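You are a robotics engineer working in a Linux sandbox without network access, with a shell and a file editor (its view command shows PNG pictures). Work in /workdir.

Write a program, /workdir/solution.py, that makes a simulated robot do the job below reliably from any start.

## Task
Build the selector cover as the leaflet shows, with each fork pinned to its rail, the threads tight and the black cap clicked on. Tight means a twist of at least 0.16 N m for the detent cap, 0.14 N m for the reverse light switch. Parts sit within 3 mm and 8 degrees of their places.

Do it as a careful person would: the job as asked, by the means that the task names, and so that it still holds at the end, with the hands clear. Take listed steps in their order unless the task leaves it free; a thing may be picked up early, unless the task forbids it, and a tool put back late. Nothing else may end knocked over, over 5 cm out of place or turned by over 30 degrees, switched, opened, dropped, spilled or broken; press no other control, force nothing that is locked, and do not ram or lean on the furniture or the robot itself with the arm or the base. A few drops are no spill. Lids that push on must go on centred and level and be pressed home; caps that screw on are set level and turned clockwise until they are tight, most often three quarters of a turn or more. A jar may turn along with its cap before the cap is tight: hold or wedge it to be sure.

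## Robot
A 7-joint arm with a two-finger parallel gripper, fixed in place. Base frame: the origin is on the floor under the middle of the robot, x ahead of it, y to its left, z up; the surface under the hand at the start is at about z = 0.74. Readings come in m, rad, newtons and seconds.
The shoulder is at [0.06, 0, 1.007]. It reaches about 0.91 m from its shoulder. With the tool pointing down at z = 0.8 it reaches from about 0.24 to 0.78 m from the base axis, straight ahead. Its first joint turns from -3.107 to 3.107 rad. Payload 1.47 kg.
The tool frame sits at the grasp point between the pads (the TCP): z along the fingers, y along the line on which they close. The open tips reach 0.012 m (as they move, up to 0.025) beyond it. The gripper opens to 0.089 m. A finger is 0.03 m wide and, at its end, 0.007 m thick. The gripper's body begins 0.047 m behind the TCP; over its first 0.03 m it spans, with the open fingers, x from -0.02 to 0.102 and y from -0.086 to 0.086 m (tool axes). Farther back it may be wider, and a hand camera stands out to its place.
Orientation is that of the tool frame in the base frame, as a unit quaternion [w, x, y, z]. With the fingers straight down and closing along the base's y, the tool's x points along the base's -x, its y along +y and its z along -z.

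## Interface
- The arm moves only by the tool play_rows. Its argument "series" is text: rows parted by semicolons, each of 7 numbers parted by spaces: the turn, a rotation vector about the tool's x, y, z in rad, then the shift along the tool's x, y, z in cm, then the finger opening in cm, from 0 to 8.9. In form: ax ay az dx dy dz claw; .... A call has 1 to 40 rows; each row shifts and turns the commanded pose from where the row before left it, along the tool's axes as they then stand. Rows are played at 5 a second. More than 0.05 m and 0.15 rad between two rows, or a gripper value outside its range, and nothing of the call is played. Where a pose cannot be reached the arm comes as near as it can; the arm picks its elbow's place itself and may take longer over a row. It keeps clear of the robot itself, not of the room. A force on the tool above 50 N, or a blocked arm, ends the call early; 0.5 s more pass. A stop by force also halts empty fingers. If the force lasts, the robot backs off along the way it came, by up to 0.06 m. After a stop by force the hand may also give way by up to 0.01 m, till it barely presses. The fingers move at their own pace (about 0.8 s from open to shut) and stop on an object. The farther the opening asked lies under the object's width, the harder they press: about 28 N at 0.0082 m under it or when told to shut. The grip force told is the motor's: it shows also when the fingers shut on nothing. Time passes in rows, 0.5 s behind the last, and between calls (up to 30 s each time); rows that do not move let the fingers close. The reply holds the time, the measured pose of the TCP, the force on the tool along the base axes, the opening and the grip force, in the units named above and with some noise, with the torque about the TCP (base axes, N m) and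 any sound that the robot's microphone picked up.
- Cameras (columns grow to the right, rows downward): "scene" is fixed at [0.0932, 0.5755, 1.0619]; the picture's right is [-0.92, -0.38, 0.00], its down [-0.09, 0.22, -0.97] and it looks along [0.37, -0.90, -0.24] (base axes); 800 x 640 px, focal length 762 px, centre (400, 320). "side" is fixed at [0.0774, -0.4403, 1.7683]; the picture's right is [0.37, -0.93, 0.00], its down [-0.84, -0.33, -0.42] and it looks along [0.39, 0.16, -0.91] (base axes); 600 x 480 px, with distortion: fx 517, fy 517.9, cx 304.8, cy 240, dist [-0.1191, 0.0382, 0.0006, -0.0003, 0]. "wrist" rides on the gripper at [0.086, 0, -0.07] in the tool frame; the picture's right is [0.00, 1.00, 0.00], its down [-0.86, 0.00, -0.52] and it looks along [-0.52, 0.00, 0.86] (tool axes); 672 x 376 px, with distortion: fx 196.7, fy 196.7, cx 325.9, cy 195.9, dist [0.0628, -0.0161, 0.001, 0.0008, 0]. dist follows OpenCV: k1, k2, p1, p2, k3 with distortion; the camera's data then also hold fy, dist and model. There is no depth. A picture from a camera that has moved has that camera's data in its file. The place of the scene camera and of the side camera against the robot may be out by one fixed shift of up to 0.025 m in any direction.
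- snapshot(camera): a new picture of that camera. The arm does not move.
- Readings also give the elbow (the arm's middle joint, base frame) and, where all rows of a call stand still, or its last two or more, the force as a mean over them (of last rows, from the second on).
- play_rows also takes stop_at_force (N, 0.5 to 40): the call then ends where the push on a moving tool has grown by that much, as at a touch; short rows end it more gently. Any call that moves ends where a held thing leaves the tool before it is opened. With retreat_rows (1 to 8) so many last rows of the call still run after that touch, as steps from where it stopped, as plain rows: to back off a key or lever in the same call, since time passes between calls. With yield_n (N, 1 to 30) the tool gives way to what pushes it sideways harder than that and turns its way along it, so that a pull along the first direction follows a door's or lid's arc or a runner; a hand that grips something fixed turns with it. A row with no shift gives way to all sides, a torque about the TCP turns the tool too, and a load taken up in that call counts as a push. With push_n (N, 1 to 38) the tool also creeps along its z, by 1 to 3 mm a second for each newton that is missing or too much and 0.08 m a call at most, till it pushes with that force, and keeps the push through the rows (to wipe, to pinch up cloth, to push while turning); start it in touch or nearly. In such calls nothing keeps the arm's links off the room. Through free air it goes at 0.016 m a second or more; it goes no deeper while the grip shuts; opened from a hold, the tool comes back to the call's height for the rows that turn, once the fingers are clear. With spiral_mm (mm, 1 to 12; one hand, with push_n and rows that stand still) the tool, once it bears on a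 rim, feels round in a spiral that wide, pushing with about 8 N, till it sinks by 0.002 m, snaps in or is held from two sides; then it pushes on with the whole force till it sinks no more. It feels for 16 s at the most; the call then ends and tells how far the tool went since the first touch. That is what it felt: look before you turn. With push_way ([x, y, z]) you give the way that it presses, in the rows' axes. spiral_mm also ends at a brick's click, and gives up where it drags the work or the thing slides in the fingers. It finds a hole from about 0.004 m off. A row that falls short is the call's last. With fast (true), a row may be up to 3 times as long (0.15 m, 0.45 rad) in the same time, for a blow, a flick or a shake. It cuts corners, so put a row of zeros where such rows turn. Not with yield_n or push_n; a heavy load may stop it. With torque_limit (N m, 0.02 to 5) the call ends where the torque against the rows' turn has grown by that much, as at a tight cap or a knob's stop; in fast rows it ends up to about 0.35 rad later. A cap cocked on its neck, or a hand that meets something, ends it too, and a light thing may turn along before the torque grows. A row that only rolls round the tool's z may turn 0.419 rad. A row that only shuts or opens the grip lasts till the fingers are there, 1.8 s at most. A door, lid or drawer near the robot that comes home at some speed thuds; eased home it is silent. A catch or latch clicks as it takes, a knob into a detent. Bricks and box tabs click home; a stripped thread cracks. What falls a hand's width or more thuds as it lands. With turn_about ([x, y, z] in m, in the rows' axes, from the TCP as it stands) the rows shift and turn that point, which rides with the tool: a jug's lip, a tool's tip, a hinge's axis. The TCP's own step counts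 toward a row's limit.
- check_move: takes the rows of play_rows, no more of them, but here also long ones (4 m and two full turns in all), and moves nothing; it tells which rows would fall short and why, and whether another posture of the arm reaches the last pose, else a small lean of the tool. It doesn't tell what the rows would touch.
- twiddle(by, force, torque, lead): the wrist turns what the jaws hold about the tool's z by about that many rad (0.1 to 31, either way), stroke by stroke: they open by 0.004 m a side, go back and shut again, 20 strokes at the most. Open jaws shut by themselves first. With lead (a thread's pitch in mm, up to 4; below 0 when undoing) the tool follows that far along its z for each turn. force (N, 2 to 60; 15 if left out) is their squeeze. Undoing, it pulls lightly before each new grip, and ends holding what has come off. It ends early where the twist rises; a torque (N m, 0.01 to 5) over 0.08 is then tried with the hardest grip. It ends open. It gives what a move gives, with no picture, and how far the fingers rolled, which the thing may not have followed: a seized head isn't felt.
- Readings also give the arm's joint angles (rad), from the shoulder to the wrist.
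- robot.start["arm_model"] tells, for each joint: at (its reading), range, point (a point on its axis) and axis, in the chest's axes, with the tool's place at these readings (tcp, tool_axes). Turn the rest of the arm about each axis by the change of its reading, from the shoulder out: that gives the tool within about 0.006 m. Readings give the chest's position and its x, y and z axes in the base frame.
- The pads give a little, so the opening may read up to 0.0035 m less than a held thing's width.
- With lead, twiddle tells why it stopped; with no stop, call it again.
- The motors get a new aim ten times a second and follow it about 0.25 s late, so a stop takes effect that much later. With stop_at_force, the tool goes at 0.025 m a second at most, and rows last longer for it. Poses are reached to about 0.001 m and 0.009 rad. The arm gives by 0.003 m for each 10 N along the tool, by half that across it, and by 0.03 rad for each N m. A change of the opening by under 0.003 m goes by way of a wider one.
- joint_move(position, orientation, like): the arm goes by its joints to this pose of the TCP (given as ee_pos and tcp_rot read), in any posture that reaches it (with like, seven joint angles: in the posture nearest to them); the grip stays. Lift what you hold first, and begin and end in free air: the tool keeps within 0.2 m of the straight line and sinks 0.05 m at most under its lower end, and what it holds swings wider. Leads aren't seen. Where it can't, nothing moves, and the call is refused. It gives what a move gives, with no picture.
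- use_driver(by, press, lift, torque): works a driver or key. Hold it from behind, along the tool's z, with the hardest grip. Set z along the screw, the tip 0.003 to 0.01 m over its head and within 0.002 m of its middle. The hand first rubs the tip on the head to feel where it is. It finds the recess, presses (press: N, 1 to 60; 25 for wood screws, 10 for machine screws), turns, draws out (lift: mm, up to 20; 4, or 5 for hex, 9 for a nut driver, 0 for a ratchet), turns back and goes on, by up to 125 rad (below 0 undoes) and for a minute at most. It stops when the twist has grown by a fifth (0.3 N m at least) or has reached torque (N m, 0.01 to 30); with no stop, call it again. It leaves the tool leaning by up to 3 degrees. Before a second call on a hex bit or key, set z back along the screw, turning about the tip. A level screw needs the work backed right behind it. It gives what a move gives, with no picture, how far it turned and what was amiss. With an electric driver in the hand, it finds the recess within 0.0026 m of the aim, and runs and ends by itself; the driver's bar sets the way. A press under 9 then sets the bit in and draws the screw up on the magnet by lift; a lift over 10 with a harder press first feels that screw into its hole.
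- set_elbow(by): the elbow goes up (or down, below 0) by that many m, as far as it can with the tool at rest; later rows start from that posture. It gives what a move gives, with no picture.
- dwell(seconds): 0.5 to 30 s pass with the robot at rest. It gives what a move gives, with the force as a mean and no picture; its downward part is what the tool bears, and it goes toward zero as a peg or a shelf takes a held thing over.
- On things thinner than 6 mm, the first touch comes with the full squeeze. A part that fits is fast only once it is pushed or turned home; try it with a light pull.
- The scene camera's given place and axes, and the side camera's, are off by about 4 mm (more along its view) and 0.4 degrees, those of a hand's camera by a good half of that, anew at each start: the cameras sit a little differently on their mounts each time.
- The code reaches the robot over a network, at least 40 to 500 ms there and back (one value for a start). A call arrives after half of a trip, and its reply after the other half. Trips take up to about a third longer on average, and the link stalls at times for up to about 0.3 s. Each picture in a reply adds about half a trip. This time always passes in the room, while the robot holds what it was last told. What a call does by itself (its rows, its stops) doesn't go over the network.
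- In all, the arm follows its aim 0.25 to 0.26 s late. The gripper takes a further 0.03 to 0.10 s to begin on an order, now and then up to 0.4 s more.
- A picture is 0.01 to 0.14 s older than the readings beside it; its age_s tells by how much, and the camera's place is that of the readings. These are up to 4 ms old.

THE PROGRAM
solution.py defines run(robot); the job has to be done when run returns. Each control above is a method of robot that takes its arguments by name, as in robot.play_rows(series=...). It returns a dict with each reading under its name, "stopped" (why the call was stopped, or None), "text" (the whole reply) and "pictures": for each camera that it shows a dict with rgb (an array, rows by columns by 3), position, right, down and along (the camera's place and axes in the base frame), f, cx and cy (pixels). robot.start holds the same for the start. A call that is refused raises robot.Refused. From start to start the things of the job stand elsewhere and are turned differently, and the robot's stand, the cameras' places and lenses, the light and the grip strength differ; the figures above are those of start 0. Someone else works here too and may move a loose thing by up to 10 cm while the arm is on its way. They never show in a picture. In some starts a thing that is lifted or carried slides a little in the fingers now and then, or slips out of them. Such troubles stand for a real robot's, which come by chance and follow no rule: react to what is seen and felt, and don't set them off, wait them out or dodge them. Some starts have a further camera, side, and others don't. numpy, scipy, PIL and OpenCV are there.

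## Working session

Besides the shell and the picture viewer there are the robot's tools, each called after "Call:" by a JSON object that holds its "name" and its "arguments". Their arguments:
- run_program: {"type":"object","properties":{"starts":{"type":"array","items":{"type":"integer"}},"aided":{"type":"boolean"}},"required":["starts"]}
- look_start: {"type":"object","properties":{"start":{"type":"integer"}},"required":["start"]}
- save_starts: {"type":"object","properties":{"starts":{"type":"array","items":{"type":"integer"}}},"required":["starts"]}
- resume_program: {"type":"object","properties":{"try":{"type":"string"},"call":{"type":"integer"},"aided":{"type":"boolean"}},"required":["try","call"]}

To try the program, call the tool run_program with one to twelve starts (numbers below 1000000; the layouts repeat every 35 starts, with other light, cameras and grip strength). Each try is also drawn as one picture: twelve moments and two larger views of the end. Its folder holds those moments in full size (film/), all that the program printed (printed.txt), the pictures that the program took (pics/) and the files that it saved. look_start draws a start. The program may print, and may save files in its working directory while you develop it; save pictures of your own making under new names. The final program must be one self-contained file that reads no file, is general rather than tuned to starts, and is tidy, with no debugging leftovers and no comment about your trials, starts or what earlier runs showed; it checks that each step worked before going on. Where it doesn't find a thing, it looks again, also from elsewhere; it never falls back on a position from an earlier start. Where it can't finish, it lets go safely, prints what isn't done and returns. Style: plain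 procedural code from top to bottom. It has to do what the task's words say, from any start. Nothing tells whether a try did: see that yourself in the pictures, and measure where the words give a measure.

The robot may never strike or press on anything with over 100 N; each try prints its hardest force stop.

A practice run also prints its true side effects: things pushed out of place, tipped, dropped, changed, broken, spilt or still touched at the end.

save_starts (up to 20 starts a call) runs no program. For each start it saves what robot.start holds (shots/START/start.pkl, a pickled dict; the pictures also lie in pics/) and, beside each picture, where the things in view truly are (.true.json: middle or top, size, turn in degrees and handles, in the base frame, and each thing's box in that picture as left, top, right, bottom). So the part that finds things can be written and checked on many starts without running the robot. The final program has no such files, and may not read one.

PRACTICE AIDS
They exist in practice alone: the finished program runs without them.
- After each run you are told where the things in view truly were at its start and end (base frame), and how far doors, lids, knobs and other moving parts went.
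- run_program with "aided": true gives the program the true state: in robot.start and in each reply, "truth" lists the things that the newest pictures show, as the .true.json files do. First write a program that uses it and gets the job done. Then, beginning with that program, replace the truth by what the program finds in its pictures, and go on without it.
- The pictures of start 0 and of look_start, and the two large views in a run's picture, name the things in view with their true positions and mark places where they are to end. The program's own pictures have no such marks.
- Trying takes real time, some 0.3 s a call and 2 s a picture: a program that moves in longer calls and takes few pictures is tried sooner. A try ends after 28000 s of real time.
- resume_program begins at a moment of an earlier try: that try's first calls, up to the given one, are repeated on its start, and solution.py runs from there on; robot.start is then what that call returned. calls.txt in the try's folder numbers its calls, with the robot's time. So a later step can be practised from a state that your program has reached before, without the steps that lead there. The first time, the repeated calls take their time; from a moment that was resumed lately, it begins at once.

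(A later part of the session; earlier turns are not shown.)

```bash
cd /workdir && cat src/e_finding.py
```

```text
# ---------------------------------------------------------------- finding things

WOOD, GREY, BLACK, GOLD, RED, BLUE, GREEN = range(7)
SHOWS_AS = {'grey': (0.4, 1, 0.6, 0, 0, 0.1, 0), 'steel': (0.6, 1, 0.6, 0.1, 0, 0.1, 0),
            'black': (0.1, 0.5, 1, 0, 0, 0.1, 0), 'gold': (0.3, 0.1, 0.2, 1, 0, 0, 0),
            'red': (0, 0, 0, 0, 1, 0, 0), 'navy': (0.1, 0.2, 0.3, 0, 0, 1, 0), 'green': (0, 0, 0.1, 0, 0, 0, 1)}
COUNTS = {'pin': 2, 'switch': 1, 'spring': 2, 'cap': 2, 'big fork': 1, 'interlock': 1,
          'rail': 2, 'small fork': 1, 'breather': 1, 'plunger': 2}
UNSURE = 101
CORNER, SIDE = np.array([-0.9, -1.0, 0]), 2000


def logs_of(view):
    return np.log(cv2.GaussianBlur(np.float32(view.rgb), (0, 0), 0.7) + 4)


def tones_of(view):
    """The tone of each pixel, with the wood of the bench as the measure of light and colour cast."""
    if not hasattr(view, 'tones'):
        logs = logs_of(view)
        warm, green, light = np.moveaxis(logs @ np.float32([[1, -0.5, 0.33], [0, 1, 0.33], [-1, -0.5, 0.33]]), -1, 0)
        wood, level = (abs(warm - 0.58) < 0.25) & (abs(green - 0.11) < 0.05) & (light > 4.4), 5.0
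        if wood.mean() > 0.05:
            warm, green, level = warm - np.median(warm[wood]) + 0.56, green - np.median(green[wood]) + 0.09, np.median(light[wood])
        tests = {GREEN: (green > 0.2) & (logs[..., 1] > logs[..., 0] + 0.2), RED: (green < -0.15) & (warm > 0.3),
                 BLUE: warm < -0.2, GOLD: green > 0.16, BLACK: light < level - 0.85, GREY: warm < 0.22}
        view.tones = np.uint8(np.select(list(tests.values()), list(tests), WOOD))
    return view.tones


def backdrop_of(cell, view):
    """What each pixel would show without the parts: 0 the bench, 1 a board's face, 2 something else, 3 something blue."""
    backdrop, back = np.zeros_like(view.free), inverse(eye_of(cell, view))
    ground = apply(back @ cell.bench, np.stack(np.meshgrid(np.arange(-0.8, 0.8, 0.02), np.arange(-0.5, 0.001, 0.02), 0), -1))
    draw(view, backdrop, ground.reshape(-1, 3), 2)
    for thing in cell.boards + cell.large:
        for k, piece in enumerate(thing.shape.solids):
            draw(view, backdrop, apply(back @ thing.pose, piece.corners), 2 + (piece.paint == 'blue' or thing.name == 'leaflet'))
            if k == 0 and 'board' in thing.name:
                draw(view, backdrop, apply(back @ thing.pose, piece.corners[piece.corners[:, 2] > 0]), 1)
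    grown = cv2.dilate(np.where(view.free, backdrop, 3), np.ones((5, 5)))
    return np.where(grown > 1, grown, backdrop)


def cues_of(cell, view):
    """For each pixel: its tone, how far it stands out from the backdrop, and the direction of the edge there."""
    if not hasattr(view, 'cues'):
        logs, tones, backdrop = logs_of(view), tones_of(view), backdrop_of(cell, view)
        odd = np.where((tones >= GOLD) & ((tones != BLUE) | (backdrop < 3)), 1, UNSURE / 255)
        for surface, tone in enumerate((WOOD, GREY)):
            plain = np.dstack([logs, np.ones_like(logs[..., 0])]) * ((backdrop == surface) & (tones == tone))[..., None]
            plain = cv2.GaussianBlur(cv2.resize(plain, None, fx=1 / 8, fy=1 / 8, interpolation=cv2.INTER_AREA), (0, 0), 3)
            ground = cv2.resize(plain[..., :3] / (plain[..., 3:] + 1e-9), tones.shape[::-1])
            apart = np.linalg.norm(logs - ground, axis=2) + 0.2 * (tones != tone)
            odd = np.where(backdrop == surface, np.clip((apart - 0.2) / 0.3, 0, 1), odd)
        dx, dy = (cv2.Sobel(logs, cv2.CV_32F, *order) for order in ((1, 0), (0, 1)))
        doubled = np.stack([(dx * dx - dy * dy).sum(2), (2 * dx * dy).sum(2)], -1)
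        doubled = cv2.GaussianBlur(doubled / (np.linalg.norm(doubled, axis=2, keepdims=True) + 0.4), (0, 0), 1.2)
        doubled[backdrop > 1] *= 0.5
        view.cues = np.uint8(np.dstack([tones, 255 * odd, 127 + 127 * doubled]).round())
    return view.cues


def grid(step):
    """Points over the whole bench plane, rows along y and columns along x."""
    ticks = np.arange(step / 2, SIDE, step) * MM
    return CORNER + np.stack(np.broadcast_arrays(ticks, ticks[:, None], TABLE), -1)


def heights_of(things):
    """A map in cells of 1 mm of how high the things stand over the bench (mm)."""
    heights = np.zeros((SIDE, SIDE), np.uint16)
    pieces = [(apply(thing.pose, piece.corners) - CORNER - TABLE * Z) / MM for thing in things for piece in thing.shape.solids]
    for corners in sorted(pieces, key=lambda corners: corners[:, 2].max()):
        outline = cv2.convexHull(np.int32(8 * corners[:, :2] - 4))
        cv2.fillConvexPoly(heights, outline, max(1, round(corners[:, 2].max())), shift=3)
    return heights


def height_at(heights, points):
    """The map's height under the points, in the base frame."""
    return TABLE + MM * sample(heights, (points[..., :2] - CORNER[:2]) / MM - 0.5, False)


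def widened(heights, by):
    return cv2.dilate(heights, cv2.getStructuringElement(cv2.MORPH_ELLIPSE, (2 * by + 1, 2 * by + 1)))


def tone_plan(cell, views, height=0.005):
    """A plan of the bench in cells of 5 mm: for each tone, the share of the views that show it there."""
    points = grid(5).reshape(-1, 3) + height * Z
    votes = np.zeros((7, len(points)), np.float32)
    for view in views:
        far = np.linalg.norm(points - view.stated[:3, 3], axis=1)
        index = np.flatnonzero(far < 2 * (view.stated[2, 3] - TABLE))
        index = index[in_sight(cell, view, points[index], [])]
        tones = sample(tones_of(view), pixels_of(cell, view, points[index]), False)
        votes[tones, index] += far[index] ** -4
    return (votes / (votes.sum(0) + 1e-6)).reshape(7, SIDE // 5, SIDE // 5)


def likely_spots(plan, shape, depth, count):
    """Poses at which a large thing's tones, with wood around them, match the plan best.

    Only what lies before y = `depth` in the thing's own frame is compared.
    """
    outline = shape.corners[ConvexHull(shape.corners[:, :2]).vertices]
    ring = np.vstack([np.linspace(a, b, int(np.linalg.norm(b - a) / 0.005) + 1) + 0.012 * unit(np.cross(b - a, Z))
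                      for a, b in zip(outline, np.roll(outline, -1, 0))])
    tops = {tone: shape.skin[(shape.skin[:, 1, 2] > 0.3) & (shape.paints == paint), 0] for tone, paint in ((GREY, 'grey'), (BLUE, 'blue'))}
    probes = {tone: points[points[:, 1] < depth] for tone, points in {WOOD: ring, **tops}.items() if len(points)}
    bins, places, peaks = np.arange(-47.5, 48) * 0.005, grid(5), []
    for yaw in np.arange(0, 360, 5) * DEG:
        match = 0
        for tone, points in probes.items():
            x, y, _ = turn(yaw * Z) @ points.T
            match += cv2.filter2D(plan[tone], -1, np.histogram2d(y, x, bins)[0] / len(points))
        peak = (match == cv2.dilate(match, np.ones((15, 15)))) & (match > 0.7 * match.max())
        peaks += [(value / len(probes), pose(place, turn(yaw * Z))) for value, place in zip(match[peak], places[peak])]
    return distinct(peaks, count, 0.04, 0.3)


def distinct(rated, count, shift, angle):
    """The best of pairs of merit and pose, no two of them alike."""
    merits, poses, kept = np.array([merit for merit, _ in rated], float), np.array([T for _, T in rated]), []
    while len(kept) < count and np.isfinite(merits).any():
        merit, T = rated[merits.argmax()]
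        kept.append((merit, T))
        near = np.linalg.norm(poses[:, :3, 3] - T[:3, 3], axis=1) < shift
        merits[near & (np.sum(poses[:, :3, :3] * T[:3, :3], (1, 2)) > 1 + 2 * np.cos(angle))] = -np.inf
    return kept


def thing_at(cell, name, T):
    return Record(name=name, shape=cell.shapes[name], pose=T, placed=False, merit=0, misses=0, twist=0)


def middle_of(thing):
    return apply(thing.pose, thing.shape.middle)


def nearest_views(cell, views, point, count, things=()):
    near = sorted(views, key=lambda view: np.linalg.norm(view.stated[:3, 3] - point))
    return list(islice((view for view in near if in_sight(cell, view, point[None], things)[0]), count))


def find_fixture(cell, views, plan, name, count):
    """Finds the cover, a board or the leaflet; returns None where nothing fits."""
    found = []
    for match, T in likely_spots(plan, cell.shapes[name], 0.025 if name == 'leaflet' else 1, count):
        thing = thing_at(cell, name, T)
        support = fit(cell, nearest_views(cell, views, T[:3, 3], 4), thing, spread(10, 0, 3, 0), reaches=(8, 6, 4, 3, 2, 1.5))
        thing.merit = support * match
        if thing.merit > 0.25:
            found.append(thing)
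    return max(found, key=lambda thing: thing.merit, default=None)


def best_views(cell, views, points, things, count=4):
    """For each view, the points of which it is one of the nearest clear views."""
    far = np.array([np.linalg.norm(points - view.stated[:3, 3], axis=1) for view in views], np.float32)
    for view, row, near in zip(views, far, far <= np.minimum(np.sort(far, 0)[:2 * count][-1], 0.5)):
        near[near] = in_sight(cell, view, points[near], things)
        row[~near] = np.inf
    return np.isfinite(far) & (far <= np.sort(far, 0)[:count][-1])


def odd_patches(cell, views, places, things):
    """Small groups of the places over which something stands out that is none of the things, the largest first.

    Each has its nearest views, and for each paint the spots in space at which it shows.
    """
    table, masks, found = np.array(list(SHOWS_AS.values())).T, [view.free.copy() for view in views], []
    for view, mask in zip(views, masks):
        for thing in [thing for thing in things if thing.name in COUNTS]:
            for piece in thing.shape.solids:
                draw(view, mask, apply(inverse(eye_of(cell, view)) @ thing.pose, piece.corners), 0)
    for height in (0.006, 0.016, 0.028):
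        points = places + height * Z
        chosen = best_views(cell, views, points, things)
        votes, paints = np.zeros(len(places)), np.zeros((len(places), len(SHOWS_AS)))
        for view, mask, index in zip(views, masks, chosen):
            pixels = pixels_of(cell, view, points[index])
            (tone, seen), free = sample(cues_of(cell, view), pixels, False).T[:2], sample(cv2.erode(mask, np.ones((7, 7))), pixels, False)
            votes[index] += np.select([seen > UNSURE, seen < UNSURE], [free, -1.5])
            paints[index] += table[tone]
        found.append((places[votes > 1], points[votes > 1], (paints / np.maximum(chosen.sum(0), 1)[:, None])[votes > 1]))
    (places, points, paints), patches = map(np.concatenate, zip(*found)), []
    _, numbers, sizes = np.unique(places[:, :2] // 0.024, axis=0, return_inverse=True, return_counts=True)
    for inside in (numbers == number for number in np.argsort(-sizes) if sizes[number] > 3):
        near = nearest_views(cell, views, points[inside].mean(0), 3, things)
        spots = {paint: points[inside & (shows > (0.55 if paint == 'black' else 0.45))] for paint, shows in zip(SHOWS_AS, paints.T)}
        if len(near) > 1:
            patches.append(Record(places=np.unique(places[inside], axis=0), views=near, spots=spots))
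    return patches


def rests_of(name):
    """The usual ways in which a part rests, as turns about its x and its y."""
    rests = [(-1, 0), (-1, 90), (-5, 0)] if name == 'rail' else [(0, 0)] if 'fork' in name else [(0, 0), (90, 0)]
    return [turn(pitch * DEG * X) @ turn(roll * DEG * Y) for pitch, roll in rests]


def lookalikes(thing):
    """Other poses in which the part would fill nearly the same space."""
    turns = {'rail': [Y * np.pi / 2], 'cap': [X * np.pi], 'plunger': [X * np.pi],
             'breather': [X * np.pi, X * np.pi / 2, -X * np.pi / 2, Y * np.pi / 2, -Y * np.pi / 2]}.get(thing.name, [])
    about = 0.016 * Z if thing.name == 'plunger' else thing.shape.middle
    return [thing.pose @ turned(pose(), vector, about) for vector in turns]


def cues_near(cell, view, pixels, moves):
    """The cues at each of the pixels, moved on by each of the moves."""
    height, width = view.free.shape
    starts = np.int32(pixels[:, 0].clip(0, width - 1) + 0.5) + width * np.int32(pixels[:, 1].clip(0, height - 1) + 0.5)
    return cues_of(cell, view).view(np.uint32).take(starts[:, None] + moves, mode='clip')[..., None].view(np.uint8)


def moves_of(cell, view, point, shifts):
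    """By how many pixels, counted row by row, each of the shifts moves a point."""
    return np.int32((pixels_of(cell, view, point + shifts) - pixels_of(cell, view, point)).round() @ [1, view.free.shape[1]])


def paint_match(cell, views, shape, poses, shifts):
    """How well the views show a shape's paints, for each pose moved by each small shift."""
    spots, middle = np.random.default_rng(0).permutation(len(shape.skin))[:30], apply(poses.mean(0), shape.middle)
    core = (shape.skin[spots, 0] - 0.0015 * shape.skin[spots, 1]) @ poses[:, :3, :3].transpose(0, 2, 1) + poses[:, None, :3, 3]
    tables, sums = np.uint16(10 * np.array([SHOWS_AS[paint] for paint in shape.paints[spots]])), 0
    for view in views:
        moves = moves_of(cell, view, middle, shifts)
        for pixels, table in zip(pixels_of(cell, view, core).transpose(1, 0, 2), tables):
            cues = cues_near(cell, view, pixels, moves)
            sums += table.take(cues[..., 0]) * (cues[..., 1] + np.float32(85))
    return sums / (3400 * len(spots) * len(views))


def edge_match(cell, views, shape, poses, shifts):
    """How well the views show a shape's edges, for each pose moved by each small shift."""
    index = np.random.default_rng(0).permutation(len(shape.edges))[:450 if shape.smooth.mean() > 0.3 else 180]
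    place, stretch, *faces = shape.edges[index].transpose(1, 0, 2)
    middle, edges, outline = apply(poses.mean(0), shape.middle), 0, 5
    for view in views:
        seen = inverse(eye_of(cell, view)) @ poses
        starts, ends = (points @ seen[:, :3, :3].transpose(0, 2, 1) + seen[:, None, :3, 3] for points in (place, place + stretch))
        one, other = (inverse(seen)[:, :3, 3] @ normal.T > np.sum(place * normal, 1) for normal in faces)
        k, e = np.nonzero(np.where(shape.smooth[index], one != other, one | other))
        here, ahead = project(view, starts[k, e]), project(view, ends[k, e])
        (u, v), length = unit(ahead - here).T, sample(view.free, here, False) * np.minimum(np.linalg.norm(ahead - here, axis=1), 3)
        cues = cues_near(cell, view, here, moves_of(cell, view, middle, shifts))
        for channel, weight in ((2, v * v - u * u), (3, -2 * u * v)):
            sums = sparse.csr_array((np.float32(weight * length / 127), (k, np.arange(len(k)))), (len(poses), len(k)))
            edges += sums @ (cues[..., channel] - np.float32(127))
        outline += np.bincount(k, length, len(poses))[:, None]
    return edges / outline


def match(cell, views, shape, poses, shifts, floor=0.0):
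    """Each pose at its best shift, with its merit; `floor` gives the paints a say where the edges are still off."""
    merits = np.sqrt(paint_match(cell, views, shape, poses, shifts)) * (floor + edge_match(cell, views, shape, poses, shifts))
    return merits.max(1), shifted(poses, shifts[merits.argmax(1)])


def mark_of(cell, name):
    """The paint by which a part is best told, and a spot that has it."""
    shape = cell.shapes[name]
    paint, spot = {'rail': ('black', (0, -12, 0)), 'pin': ('red', (0, 0, 29)), 'switch': ('green', (0, 0, 27))}.get(
        name, (shape.paints[0], (0, 0, 12) if 'fork' in name else shape.middle / MM))
    return paint, np.array(spot) * MM


def jiggled(cell, views, shape, poses, step, count, floor=0.0):
    """For each pose the best of small shifts and turns, with its merit."""
    shifts, turns = np.random.default_rng(len(poses)).normal(0, step, (2, count, 3)) * (np.arange(count) > 0)[:, None]
    swings = pose(shape.middle, turn(1.5 * turns / shape.radius)) @ pose(-shape.middle)
    merits, tried = match(cell, views, shape, (np.array(poses)[:, None] @ swings).reshape(-1, 4, 4), shifts, floor)
    best = merits.reshape(-1, count).argmax(1) + count * np.arange(len(poses))
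    return list(zip(merits[best], tried[best]))


def usual_poses(cell, name, patches):
    """Tries a part's rests, turned every way, on each patch that shows its paint; returns poses with their merit."""
    shape, rated, (paint, spot) = cell.shapes[name], [], mark_of(cell, name)
    for rest in rests_of(name):
        corners = (shape.corners - spot) @ rest.T
        upright = name in round_pieces() and rest[2, 2] == 1
        count = (12 if name == 'switch' else 1) if upright else int(np.clip(2 * np.pi * abs(corners[:, :2]).max() / 0.005, 16, 110))
        axes = turn(np.outer(np.arange(count) * 2 * np.pi / count, Z)) @ rest
        for patch in [patch for patch in patches if len(patch.spots[paint])]:
            middle = patch.places.mean(0)
            merits, poses = match(cell, patch.views, shape, pose(middle - axes @ spot - corners[:, 2].min() * Z, axes), patch.places - middle)
            rated += [(merits[k], poses[k]) for k in np.argsort(-merits)[:4]]
    return rated


def any_poses(cell, name, patches):
    """Tries a part turned anyhow on the patches that show most of its paint; returns poses with their merit."""
    shape, rated, (paint, spot) = cell.shapes[name], [], mark_of(cell, name)
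    axes = Rotation.random(300 if name in round_pieces() else 4000 if name == 'rail' else 1500, 0).as_matrix()
    axes = axes_from(axes[..., 2], X) if name in round_pieces() else axes
    lowest = (axes[:, 2] @ (shape.corners - spot).T).min(1)
    axes, lowest = axes[lowest > -0.06], lowest[lowest > -0.06]
    for patch in sorted(patches, key=lambda patch: -len(patch.spots[paint]))[:4]:
        spots = patch.spots[paint][::1 + len(patch.spots[paint]) // 100]
        if len(spots) > 2:
            middle = spots.mean(0)
            poses = pose(middle - axes @ spot, axes)
            merits = paint_match(cell, patch.views, shape, poses, spots - middle) * (spots[:, 2] + lowest[:, None] > TABLE - 0.006)
            best = list(zip(merits.max(1), shifted(poses, (spots - middle)[merits.argmax(1)])))
            for step, count, floor in ((0.004, 40, 0.5), (0.003, 20, 0.25), (0.002, 10, 0.1), (0.0015, 5, 0)):
                best = jiggled(cell, patch.views, shape, [T for _, T in distinct(best, count, 0.008, 0.4)], step, 16, floor)
            rated += best
    return rated


def weigh(cell, views, thing, others, play):
    """Fits a part to its nearest views and rates it; `merit` is 0.45 or more where it is right."""
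    near = nearest_views(cell, views, middle_of(thing), 4, others)
    thing.merit = thing.evidence = 0
    support = fit(cell, near, thing, play, others, reaches=(4, 3, 2, 1.5)) if len(near) > 1 else 0
    if support:
        thing.merit = support * np.sqrt(paint_match(cell, near, thing.shape, thing.pose[None], np.zeros((1, 3))).item())
        thing.evidence = (support - 0.3) * thing.outline / len(near)
    return thing.merit


def best_twin(cell, views, thing, others, play):
    """Weighs a part, and returns it or the lookalike of it that the views bear out better."""
    if weigh(cell, views, thing, others, play) < 0.3:
        return thing
    twins = [Record(**vars(thing) | {'pose': T}) for T in lookalikes(thing)]
    twins = [twin for twin in twins if weigh(cell, views, twin, others, play) > 0.8 * thing.merit]
    return max([thing] + twins, key=lambda twin: twin.evidence)


def overlap(one, other):
    """Whether a good share of the smaller of two things lies within the other, or hard by it."""
    small, large = sorted((one, other), key=lambda thing: thing.shape.radius)
    points = apply(inverse(large.pose) @ small.pose, small.shape.skin[::5, 0])
    return np.mean(depth_in(large.shape, points).max(1) > -0.001) > 0.3


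def fits_of(cell, views, name, rated, others):
    """Fits a part to the best of the rated poses that other things leave free."""
    shape, better = cell.shapes[name], []
    for _, T in distinct(rated, 24, 0.01, 0.5):
        near = nearest_views(cell, views, apply(T, shape.middle), 3, others)
        if near and not any(overlap(thing_at(cell, name, T), other) for other in others):
            better += jiggled(cell, near, shape, [T], 0.0018, 40)
    return [best_twin(cell, views, thing_at(cell, name, T), others, spread(3, 12)) for _, T in distinct(better, 5, 0.008, 0.5)]


def find_parts(cell, views, places, wanted, others, fits=()):
    """Finds as many of the wanted parts (a list of names) on the places as it can; also returns the patches left over."""
    wanted, found, fits = list(wanted), [], list(fits)
    places = np.column_stack([places[:, :2], np.maximum(places[:, 2], height_at(heights_of([cell.cover]), places))])
    for search, least in ((usual_poses, 0.5), (any_poses, 0.5), (None, 0.38)):
        if search:
            known = widened(heights_of([thing for thing in others + found if thing is not cell.cover]), 4)
            patches = odd_patches(cell, views, places[height_at(known, places) <= places[:, 2]], others + found)
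        for name in [name for name in COUNTS if name in wanted]:
            if search:
                fits += fits_of(cell, views, name, search(cell, name, patches), others + found)
            for thing in sorted(fits, key=lambda thing: -thing.merit):
                if thing.name == name and name in wanted and thing.merit > least and not any(overlap(thing, other) for other in found):
                    wanted.remove(name)
                    found.append(thing)
            taken = widened(heights_of(found), 6)
            patches = [patch for patch in patches if np.mean(height_at(taken, patch.places) > TABLE) < 0.8]
        places = np.vstack([places[:0]] + [patch.places for patch in patches])
    return found, patches


def find_bench(cell, views):
    """The bench's frame: on its front edge between the boards, with y toward the back."""
    middle, depths, edges = np.mean([board.pose[:3, 3] for board in cell.boards], 0), np.arange(-0.3, -0.11, 0.002), []
    for yaw in np.arange(-6, 6.1, 0.5) * DEG:
        frame, steps = pose(middle, turn(yaw * Z) @ cell.boards[0].pose[:3, :3]), 0
        points = apply(frame, np.stack(np.meshgrid(np.arange(-0.4, 0.4, 0.01), depths, 0), -1)[:, :, 0])
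        for view in views:
            pixels = pixels_of(cell, view, points)
            free = sample(view.free, pixels, False)
            steps += np.sum(np.diff(np.log(sample(view.rgb, pixels)[..., 0] + 4.0), axis=0) * free[1:] * free[:-1], 1)
        edges.append((steps.max(), frame @ pose((depths[steps.argmax()] + 0.001) * Y)))
    return max(edges, key=lambda edge: edge[0])[1]


def map_bench(cell, views):
    """Where parts may lie (points on the bench and the boards), and a height map of the bulky things and walls around them."""
    covered = height_at(widened(heights_of(cell.boards + cell.large), 3), grid(5)) > TABLE
    along, depth, _ = np.moveaxis(apply(inverse(cell.bench), grid(5)), -1, 0)
    bulky = (np.minimum(tone_plan(cell, views), tone_plan(cell, views, 0.05))[WOOD] < 0.5) & ~covered & (depth > 0.08)
    bulky = cv2.morphologyEx(np.uint8(bulky), cv2.MORPH_OPEN, cv2.getStructuringElement(cv2.MORPH_ELLIPSE, (21, 21)))
    clutter = cv2.resize(np.uint16(np.where((abs(along) > 0.69) | (depth > 0.67), 500, 70 * bulky)), (SIDE, SIDE), interpolation=cv2.INTER_NEAREST)
    places = grid(3).reshape(-1, 3)
    along, depth, _ = apply(inverse(cell.bench), places).T
    places = places[(abs(along) < 0.57) & (depth > -0.012) & (depth < 0.52) & (height_at(widened(clutter, 12), places) == TABLE)]
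    over, near = (height_at(widened(heights_of(cell.boards), by), places) > TABLE for by in (0, 12))
    return np.vstack([places[~over], places[near] + 0.01 * Z]), clutter
```

```bash
cd /workdir && cat src/h_looking.py src/i_planning.py
```

```text
# ---------------------------------------------------------------- looking

def look(cell):
    return view_of(cell.robot.snapshot(camera='wrist')['pictures']['wrist'], cell.reply['grip_width'], cell.mount)


def views_from(cell, chart, poses):
    views = []
    for T in poses:
        try:
            travel(cell, chart, T)
        except Setback:
            if cell.held:
                raise
        views.append(look(cell))
    return views


def screens(cell):
    """The things that may hide a part from the camera."""
    return cell.large + [part for part in cell.parts if part.placed]


def close_views(cell, point, count=3, least=0.12, spun=False):
    """Views of a point from nearby and from several sides; `spun` also has the camera turned between them."""
    cell.claw = cell.claw if cell.held else WIDE
    chart, azimuth = chart_of(cell, cell.parts), bearing(point - SHOULDER)
    rays = unit([(u, v, 1) for u, v in ((-0.6, -0.45), (0.6, -0.45), (0, -0.65), (-0.6, 0), (0.6, 0), (0, 0.1))]) @ CAMERA[:3, :3].T
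    axes = np.array([turn((azimuth + spin) * Z) @ turn(-tilt * Y) @ DOWN for spin in np.arange(-5, 6) * 0.52 for tilt in (0, 0.25, 0.55)])
    ways, eyes = (axes @ rays.T).transpose(0, 2, 1), axes @ CAMERA[:3, 3]
    distances = least + np.array([0, 0.02, 0.04, 0.07, 0.1, 0.14, 0.19])[:, None, None, None]
    poses = pose(point - distances * ways - eyes[:, None], axes[:, None]).reshape(len(distances), -1, 4, 4)
    clear = headroom(cell, chart, poses.reshape(-1, 4, 4)).reshape(len(distances), -1) < 0
    nearest, index = clear.argmax(0)[clear.any(0)], np.flatnonzero(clear.any(0))
    poses, ways, cost = poses[nearest, index], ways.reshape(-1, 3)[index], 12 * distances.ravel()[nearest]
    cost += np.where(arm_room(cell, chart, poses) > 0, 0, np.inf) + 3 * (ways[:, 2] > -0.7)
    for thing in cell.large:
        back = inverse(thing.pose)
        cost += [9 * hidden_by(thing.shape, apply(back, point[None]), apply(back @ T, CAMERA[:3, 3]))[0] for T in poses]
    spins, last, chosen = stance_of(poses)[:, 5], stance_of(cell.aim)[5], []
    while len(chosen) < count and np.isfinite(cost).any():
        k = np.argmin(cost + 0.3 * abs(spins - last))
        chosen.append(k)
        last = spins[k]
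        cost += 3 * np.exp(-np.sum((ways - ways[k]) ** 2, 1) / 0.25) + spun * 4 * np.exp(-wrap(spins - last) ** 2)
    chosen.sort(key=lambda k: spins[k])
    backward = chosen and 2 * stance_of(cell.aim)[5] > spins[chosen[0]] + spins[chosen[-1]]
    return views_from(cell, chart, poses[chosen[::-1] if backward else chosen])


def home_in(cell, views, thing, others=()):
    """Fits a flat-standing thing whose pose may be out by a centimetre."""
    tries = [thing_at(cell, thing.name, shifted(thing.pose, by)) for by in [0 * X, *0.007 * heading(np.arange(6) * np.pi / 3)]]
    supports = [fit(cell, views[:3], guess, spread(5, 0, 2, 0), others, reaches=(8, 6, 4, 3)) for guess in tries]
    thing.pose = tries[np.argmax(supports)].pose


def ring_views(cell, azimuths):
    """Views from over the height of the leaflet."""
    return views_from(cell, chart_of(cell, []), [pose_at([azimuth, 0.44, 1.09, 0, -0.55, 0]) for azimuth in azimuths])


def calibrate(cell, views):
    """Sets the cover's pose and the camera's seat on the hand right together, and notes how sharp the camera is."""
    tries, mount_play = [], np.diag(np.square([0.002, 0.002, 0.005, 0.005, 0.005, 0.005]))
    for offset in (0 * X, *np.diag([5, 5, 8]), *np.diag([-5, -5, -8])):
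        cover, cell.mount = thing_at(cell, 'cover', cell.cover.pose), pose(offset * MM)
        for reaches in ((16, 12, 8, 6), (6, 4, 3, 2, 1.5, 1.5)):
            support = fit(cell, views, cover, spread(5, 0, 2, 0), reaches=reaches, mount_play=mount_play)
        tries.append((support, cover.pose, cell.mount))
    support, cell.cover.pose, cell.mount = max(tries, key=lambda tried: tried[0])
    if support < 0.52:
        cell.mount = np.eye(4)
        raise Setback('the cover does not match its close views')
    cell.clarity = min(1, support / 0.72)


def find_fixtures(cell, phase):
    """Finds the cover, the leaflet, the boards and the bench, and sets the camera's seat on the hand right."""
    move(cell, line(cell.aim, shifted(cell.aim, max(0, 1.09 - cell.aim[2, 3]) * Z)))
    first, views, cell.large, cell.boards = stance_of(tool_of(cell.robot.start))[0] + phase, [], [], []
    for azimuth in first + np.array([0, -0.6, 0.6, 1.2, -1.2, -1.8, 1.8]):
        views += ring_views(cell, [wrap(azimuth)])
        cover = find_fixture(cell, views, tone_plan(cell, views), 'cover', 4)
        if cover:
            break
    else:
        raise Setback('the cover is not in sight')
    ring = bearing(cover.pose[:3, 3] - SHOULDER) + phase + np.linspace(-1.1, 1.1, 5)
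    ring = [a for a in ring if min(abs(a - stance_of(view.tool)[0]) for view in views) > 0.2]
    views += ring_views(cell, ring[::1 if azimuth < np.mean(ring) else -1])
    plan = tone_plan(cell, views)
    cover, leaflet, *boards = (find_fixture(cell, views, plan, name, count)
                               for name, count in (('cover', 4), ('leaflet', 4), ('left board', 8), ('right board', 8)))
    if not (cover and leaflet and all(boards)):
        raise Setback('the cover, the leaflet and the parts boards are not all in sight')
    cell.cover, cell.large, cell.boards, cover.lost = cover, [cover, leaflet], boards, False
    near = close_views(cell, apply(cover.pose, 0.04 * Z), 5, spun=True)
    calibrate(cell, near + views[-2:])
    for thing in [leaflet] + boards:
        fit(cell, nearest_views(cell, views + near, thing.pose[:3, 3], 5), thing, spread(3, 0, 1, 0))
    cell.bench = find_bench(cell, views)
    cell.places, cell.clutter = map_bench(cell, views)


def missing(cell):
    have = [part.name for part in cell.parts]
    return [name for name, count in COUNTS.items() for _ in range(count - have.count(name))]


def survey(cell, phase=0.0):
    """Sweeps the bench in arcs and finds the loose parts afresh."""
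    chart, middle, poses = chart_of(cell, cell.parts), bearing(cell.cover.pose[:3, 3] - SHOULDER), []
    spots = cell.places[::40][height_at(chart.wide, cell.places[::40]) < TABLE + 0.06]
    for arc, (radius, pitch) in enumerate(((0.35, 0), (0.46, 0.25), (0.6, 0.45), (0.74, 0.55))):
        azimuths = middle + (np.arange(-12, 13) + phase) * 0.17 / radius
        tools = pose_at([(azimuth, radius, TABLE, 0, -pitch, 0) for azimuth in azimuths if abs(azimuth - middle) < 1.45])
        tools[:, :2, 3] -= (tools[:, :3, :3] @ CAMERA[:3, 3])[:, :2]
        tools[:, 2, 3] += np.maximum(headroom(cell, chart, tools), 0.1)
        useful = np.sum(np.linalg.norm((tools[:, None, :3, 3] - spots)[..., :2], axis=2) < 0.12, 1) > 15
        poses += list(tools[useful & (tools[:, 2, 3] < TABLE + 0.2) & (arm_room(cell, chart, tools) > 0)][::(-1) ** arc])
    views = views_from(cell, chart, poses)
    cell.parts, cell.leads = [part for part in cell.parts if part.placed], []
    find_loose(cell, views, cell.places)


def find_loose(cell, views, places, fits=()):
    """Adds the missing parts that the views show on the places, and keeps what else stands out as leads."""
    found, patches = find_parts(cell, views, places, missing(cell), cell.large + cell.parts, fits)
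    cell.parts += found
    cell.leads = [lead for lead in cell.leads if np.linalg.norm((places - lead.point)[:, :2], axis=1).min() > 0.005]
    cell.leads += [Record(point=patch.places.mean(0), shows={paint: len(spots) for paint, spots in patch.spots.items()})
                   for patch in patches if len(patch.places) > 4]


def forget(cell, part):
    cell.parts = [other for other in cell.parts if other is not part]


def refresh(cell, views, point, radius):
    """Brings what is known of the loose parts around a point up to date."""
    doubtful = []
    for part in [part for part in cell.parts if not part.placed and np.linalg.norm((middle_of(part) - point)[:2]) < radius]:
        others = cell.large + [other for other in cell.parts if other is not part]
        if len(nearest_views(cell, views, middle_of(part), 2, others)) > 1:
            forget(cell, part)
            part = best_twin(cell, views, part, others, spread(2, 6))
            (cell.parts if part.merit > 0.5 else doubtful).append(part)
    places = cell.places[np.linalg.norm((cell.places - point)[:, :2], axis=1) < radius + 0.02]
    if missing(cell) and len(places):
        find_loose(cell, views, places, doubtful)


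def loose(cell, name):
    return sorted((part for part in cell.parts if part.name == name and not part.placed), key=lambda part: part.misses - part.merit)


def closely_seen(cell, name, point):
    """The loose part of this kind that close views show at or near a point, or None."""
    for least, radius in ((0.12, 0.07), (0.22, 0.14)):
        refresh(cell, close_views(cell, point, 3, least), point, radius)
        near = [(np.linalg.norm(middle_of(part) - point), k) for k, part in enumerate(loose(cell, name))]
        if near and min(near)[0] < radius:
            return loose(cell, name)[min(near)[1]] if least == 0.12 and min(near)[0] < 0.04 else None
    return None


def locate(cell, name):
    """A loose part of this kind, just seen from close by; looks further afield as long as there is none."""
    paint, followed, surveys = mark_of(cell, name)[0], [], 0
    for _ in range(20):
        leads = [lead for lead in cell.leads if lead.shows[paint] > 2 and all(np.linalg.norm(lead.point - point) > 0.04 for point in followed)]
        if loose(cell, name):
            part = closely_seen(cell, name, middle_of(loose(cell, name)[0]))
            if part:
                return part
        elif leads and len(followed) < 3 + 2 * surveys:
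            followed.append(max(leads, key=lambda lead: lead.shows[paint]).point)
            refresh(cell, close_views(cell, followed[-1] + 0.01 * Z, 4), followed[-1], 0.06)
        elif surveys < 2:
            followed, surveys = [], surveys + 1
            survey(cell, surveys * 0.4)
    raise Setback(f'no {name} is in sight')


def track_cover(cell, views):
    """Follows the cover, and the parts in it, if it has shifted; a setback if the views do not show it where they should."""
    cover = thing_at(cell, 'cover', cell.cover.pose)
    others = cell.parts + [cell.held] * bool(cell.held)
    if sum(in_sight(cell, view, apply(cover.pose, cover.shape.edges[::9, 0]), []).mean() for view in views) < 0.3:
        return
    if fit(cell, views, cover, spread(1.5, 0, 1, 0), others, reaches=(4, 3, 2, 1.5)) < 0.5:
        home_in(cell, views, cover, others)
        cell.cover.lost = fit(cell, views, cover, spread(3, 0, 2, 0), others, reaches=(4, 3, 2, 1.5)) < 0.42
        if cell.cover.lost:
            raise Setback('the cover is not where it was')
    move_cover(cell, cover.pose)
    cell.cover.lost = False


def move_cover(cell, T):
    for part in cell.parts:
        if part.placed:
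            part.pose = T @ inverse(cell.cover.pose) @ part.pose
    cell.cover.pose = T


def refind_cover(cell):
    """Finds the cover again after it has been moved."""
    views = close_views(cell, cell.cover.pose[:3, 3], 3, 0.3)
    cover = find_fixture(cell, views, tone_plan(cell, views), 'cover', 6)
    if cover:
        move_cover(cell, cover.pose)
    track_cover(cell, close_views(cell, apply(cell.cover.pose, 0.04 * Z), 3, 0.16))


# ---------------------------------------------------------------- choosing a grasp

# Where each part may be gripped: point, closing axis, width, axis of symmetry, like turns about it, cost.
GRIPS = {'pin': [((0, 0, 29.3), X, 12.6, Z, 24, 0)],
         'plunger': [((0, 0, 23), X, 11.8, Z, 24, 0), ((0, 0, 16), X, 11.8, Z, 24, 0.3)],
         'spring': [((0, 0, 8), X, 10.4, Z, 24, 0)],
         'cap': [((0, 0, 11), X, 28.6, Z, 24, 0.4), ((0, 0, 19), X, 28.6, Z, 24, 0.2), ((0, 0, 27), X, 28.2, Z, 24, 0)],
         'breather': [((0, 0, 8), X, 19.6, Z, 24, 0)],
         'interlock': [((0, 0, 27), X, 14, Z, 24, 0)],
         'switch': [((0, 0, 17), Y, 23.9, Z, 6, 0), ((0, 0, 28), X, 19.6, Z, 24, 0.5)],
         'fork': [((0, -6, 14), X, 24, Z, 1, 0), ((0, 0, 14), Y, 38, Z, 1, 0.5)],
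         'rail': [((0, y, 0), X, 12, Y, 24, (y - 18) / 40) for y in (18, 34, 52, 72)] + [((0, -15, 0), X, 19.6, Y, 1, 3)]}
PLAY = 0.010


def grips_of(cell, name):
    """A part's grips, each as tool poses in the part's frame: by lean about the closing axis and by spot on the pad."""
    grips, skin = [], cell.shapes[name].skin[::2, 0]
    side, depth = np.array([(u, d) for u in (0, -5, 5, -9, 9, -12, 12) for d in (5, 2, 3.5, 7, 10)]).T
    for point, closing, width, axis, turns, cost in GRIPS[name.split()[-1]]:
        point, width = np.array(point) * MM, width * MM
        leans = turn(np.outer(np.arange(24) * 15 * DEG, closing)) @ axes_from(-Z, np.cross(Z, closing))
        if turns == 1:
            leans = np.concatenate([leans, leans @ turn(np.pi * Z)])
        spots = np.outer(side * MM, X) + np.outer(tip_reach(width) - depth * MM, Z)
        holds = pose(point - (leans @ spots.T).transpose(0, 2, 1), leans[:, None])
        proud = skin[abs((skin - point) @ closing) > width / 2 + 0.0008]
        x, _, z = np.moveaxis((proud - holds[:, :, None, :3, 3]) @ holds[..., :3, :3], -1, 0)
        fouls = ((abs(x) < 0.016) & (z < tip_reach(width) + 0.0005)).any(-1)
        costs = cost + 0.8 * (side / 12) ** 2 + np.interp(depth, (2, 3.5, 5, 7), (2, 0.5, 0.15, 0)) + np.where(fouls, np.inf, 0)
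        grips.append(Record(holds=holds, costs=costs, width=width, axis=axis, turns=turns, closing=closing))
    return grips


def pose_costs(cell, chart, tools, opening, slack=0.0):
    """Costs of tool poses (in rows of one orientation), and how far each has to stay short, up to `slack`."""
    lean, skew = np.arccos(np.clip(-tools[:, 0, 2, 2], -1, 1)), np.arcsin(np.clip(abs(tools[:, 0, 2, 1]), 0, 1))
    costs, lifts = np.full(tools.shape[:2], np.inf), np.zeros(tools.shape[:2])
    rows = np.flatnonzero((lean < 70 * DEG) & (skew < 33 * DEG))
    if len(rows):
        room = arm_room(cell, chart, np.vstack([tools[rows, 0], shifted(tools[rows, 0], 0.06 * Z)])).reshape(2, -1).min(0)
        cost = (lean[rows] / 0.8) ** 2 + (skew[rows] / 0.25) ** 2 + np.interp(room, (-0.04, 0.1, 0.4), (2, 0.5, 0))
        for failed in cell.shunned:
            cost += 6 * np.exp(-np.sum(((tools[rows, 0] - failed) / [0.4, 0.4, 0.4, 0.04]) ** 2, (1, 2)))
        costs[rows] = np.where(room > -0.04, cost, np.inf)[:, None]
    fingers, links, body = hand_points(round(opening / MM))
    for points, heights, gap in ((fingers[:48], chart.fine, 1), (body, chart.wide, 4), (links, chart.near, 2), (fingers, chart.fine, 1)):
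        left = np.isfinite(costs)
        lifts[left] = np.maximum(lifts[left], rise(heights, tools[left], points) + gap * MM)
        costs[lifts > slack] = np.inf
    left = np.isfinite(costs)
    for points, heights in ((fingers[::2], chart.near), (links[::2], chart.wide)):
        costs[left] += rise(heights, tools[left], points) > lifts[left]
    return costs + 250 * lifts, lifts


def turn_costs(cell, charts, poses, grip, turns, slack=0.0):
    """Costs of holding a part through its poses, for each like turn of the grip; also those holds and their lifts."""
    R = poses[0][:3, :3]
    across = np.cross(grip.axis, grip.closing)
    level = np.arctan2(-(R @ grip.closing)[2], (R @ across)[2]) if turns == 24 else 0
    holds = pose(0 * X, turn(np.outer(level + np.arange(turns) * 2 * np.pi / turns, grip.axis)))[:, None, None] @ grip.holds
    rated = [pose_costs(cell, chart, (T @ holds).reshape(-1, *holds.shape[2:]), grip.width + PLAY, slack) for chart, T in zip(charts, poses)]
    costs, lifts = np.mean(rated, 0).reshape(2, *holds.shape[:3])
    return costs, holds, lifts


def charts_with(cell, part, poses):
    others = [other for other in cell.parts if other is not part]
    return [chart_of(cell, others + [thing_at(cell, part.name, T)]) for T in poses]


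def station(cell, part, poses, slack=0.0, grips=None):
    """For each way to grip a part: the cost of the best like turn that holds it through the poses."""
    charts, fields = charts_with(cell, part, poses), []
    for grip in grips or cell.grips[part.name]:
        turns = grip.turns if poses[0] is part.pose or grip.turns == 1 else 24
        costs, holds, lifts = (a.reshape(turns, -1, *a.shape[3:]) for a in turn_costs(cell, charts, poses, grip, turns, slack))
        best = costs.argmin(0), np.arange(costs.shape[1])
        fields.append((costs[best] + grip.costs.ravel() / 2, np.float32(holds[best]), lifts[best], np.full(costs.shape[1], grip.width)))
    costs, holds, lifts, widths = map(np.concatenate, zip(*fields))
    return Record(poses=poses, costs=costs, holds=holds, lifts=lifts, widths=widths, slack=slack)


def transfer(start, end):
    """The best grasp that serves at two stations."""
    k = np.argmin(start.costs + end.costs)
    hold, end_hold = (pose(T[:3, 3], Rotation.from_matrix(T[:3, :3]).as_matrix()) for T in (start.holds[k], end.holds[k]))
    return Record(cost=start.costs[k] + end.costs[k], hold=hold, width=start.widths[k], end=end,
                  goal=end.poses[0] @ end_hold @ inverse(hold), lift=end.lifts[k])


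def in_corridor(cell, points):
    """Which points lie where a rail and the fingers that hold it have to pass."""
    x, y, _ = np.moveaxis(apply(inverse(cell.cover.pose), points), -1, 0)
    return (abs(x) < 0.075) & (y > -0.24) & (y < 0) & (sum(part.placed and part.name == 'rail' for part in cell.parts) < 2)


def clear_spots(cell, part):
    """The three clearest spots within easy reach, and a map in cells of 5 mm of the room around each point."""
    points = grid(5)
    unknown = [thing_at(cell, 'cap', pose(lead.point)) for lead in cell.leads]
    chart = chart_of(cell, [other for other in cell.parts if other is not part] + unknown)
    heights, (along, depth, _) = height_at(chart.near, points), np.moveaxis(apply(inverse(cell.bench), points), -1, 0)
    free = (abs(along) < 0.5) & (depth > 0.02) & (depth < 0.45) & ~in_corridor(cell, points)
    clearance = 0.005 * sum(cv2.distanceTransform(np.uint8(free & (abs(heights - level) < MM)), cv2.DIST_L2, 5) for level in (TABLE, TABLE + 0.01))
    merit = np.minimum(clearance, 0.05) - 0.15 * np.maximum(abs(np.linalg.norm((points - SHOULDER)[..., :2], axis=-1) - 0.48), 0.08)
    spots = []
    for _ in range(3):
        k = np.unravel_index(merit.argmax(), merit.shape)
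        spots.append(points[k] + (heights[k] - TABLE) * Z)
        merit[np.linalg.norm(points - spots[-1], axis=-1) < 0.12] = -1
    return spots, clearance


def spare_poses(cell, part):
    """Poses in which a part can be set down for a while: on the clearest spots, and in the boards' sockets."""
    stands = [] if part.name in ('pin', 'plunger', 'rail', 'interlock') else [np.eye(3)]
    lies = [] if part.name in ('big fork', 'small fork', 'switch') else [turn((-1 if part.name == 'rail' else 90) * DEG * X)]
    poses, (spots, clearance) = [], clear_spots(cell, part)
    for spot in spots:
        for rest in stands + lies:
            for yaw in np.arange(0, 360, 360 if rest[2, 2] == 1 and 'fork' not in part.name else 60) * DEG:
                R = turn((bearing(spot - SHOULDER) + np.pi / 2 + yaw) * Z) @ rest
                T = pose(spot - (R @ part.shape.middle) * [1, 1, 0] - (part.shape.corners @ R[2]).min() * Z, R)
                if sample(clearance, (apply(T, part.shape.edges[::9, 0]) - CORNER)[:, :2] / 0.005 - 0.5).min() > 0.008:
                    poses.append(T)
    for board, s in zip(cell.boards, (1, -1)):
        if part.name in ('pin', 'plunger') and len(cell.shunned) < 4:
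            T = board.pose @ pose(np.array([s * (85 if part.name == 'pin' else 25), -15, 10]) * MM)
            crowded = any(depth_in(other.shape, apply(inverse(other.pose) @ T, 0.015 * Z[None])).max() > -0.015
                          for other in cell.parts if other is not part)
            if not crowded and not in_corridor(cell, T[:3, 3]):
                poses.append(T)
    return poses


def in_socket(part, T):
    return part.name in ('pin', 'plunger') and T[2, 2] > 0.9


def spare_stations(cell, part):
    return [station(cell, part, [T], 0.005 if in_socket(part, T) else 0.001) for T in spare_poses(cell, part)]


def next_move(cell, part, goals):
    """The first move of the cheapest way to one of the goal stations, by way of spare places if need be."""
    start = station(cell, part, [part.pose])
    moves = [transfer(start, goal) for goal in goals]
    if 5 < min(move.cost for move in moves) and np.isfinite(start.costs).any():
        spares = spare_stations(cell, part)
        onward = np.array([3 + min(np.min(spare.costs + goal.costs) for goal in goals) for spare in spares])
        links = np.array([[3 + np.min(one.costs + other.costs) for other in spares] for one in spares])
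        for spare, rest, row in zip(spares, onward, links):
            moves.append(transfer(start, spare))
            moves[-1].cost += min(rest, np.min(row + onward))
    return min(moves, key=lambda move: move.cost)
```

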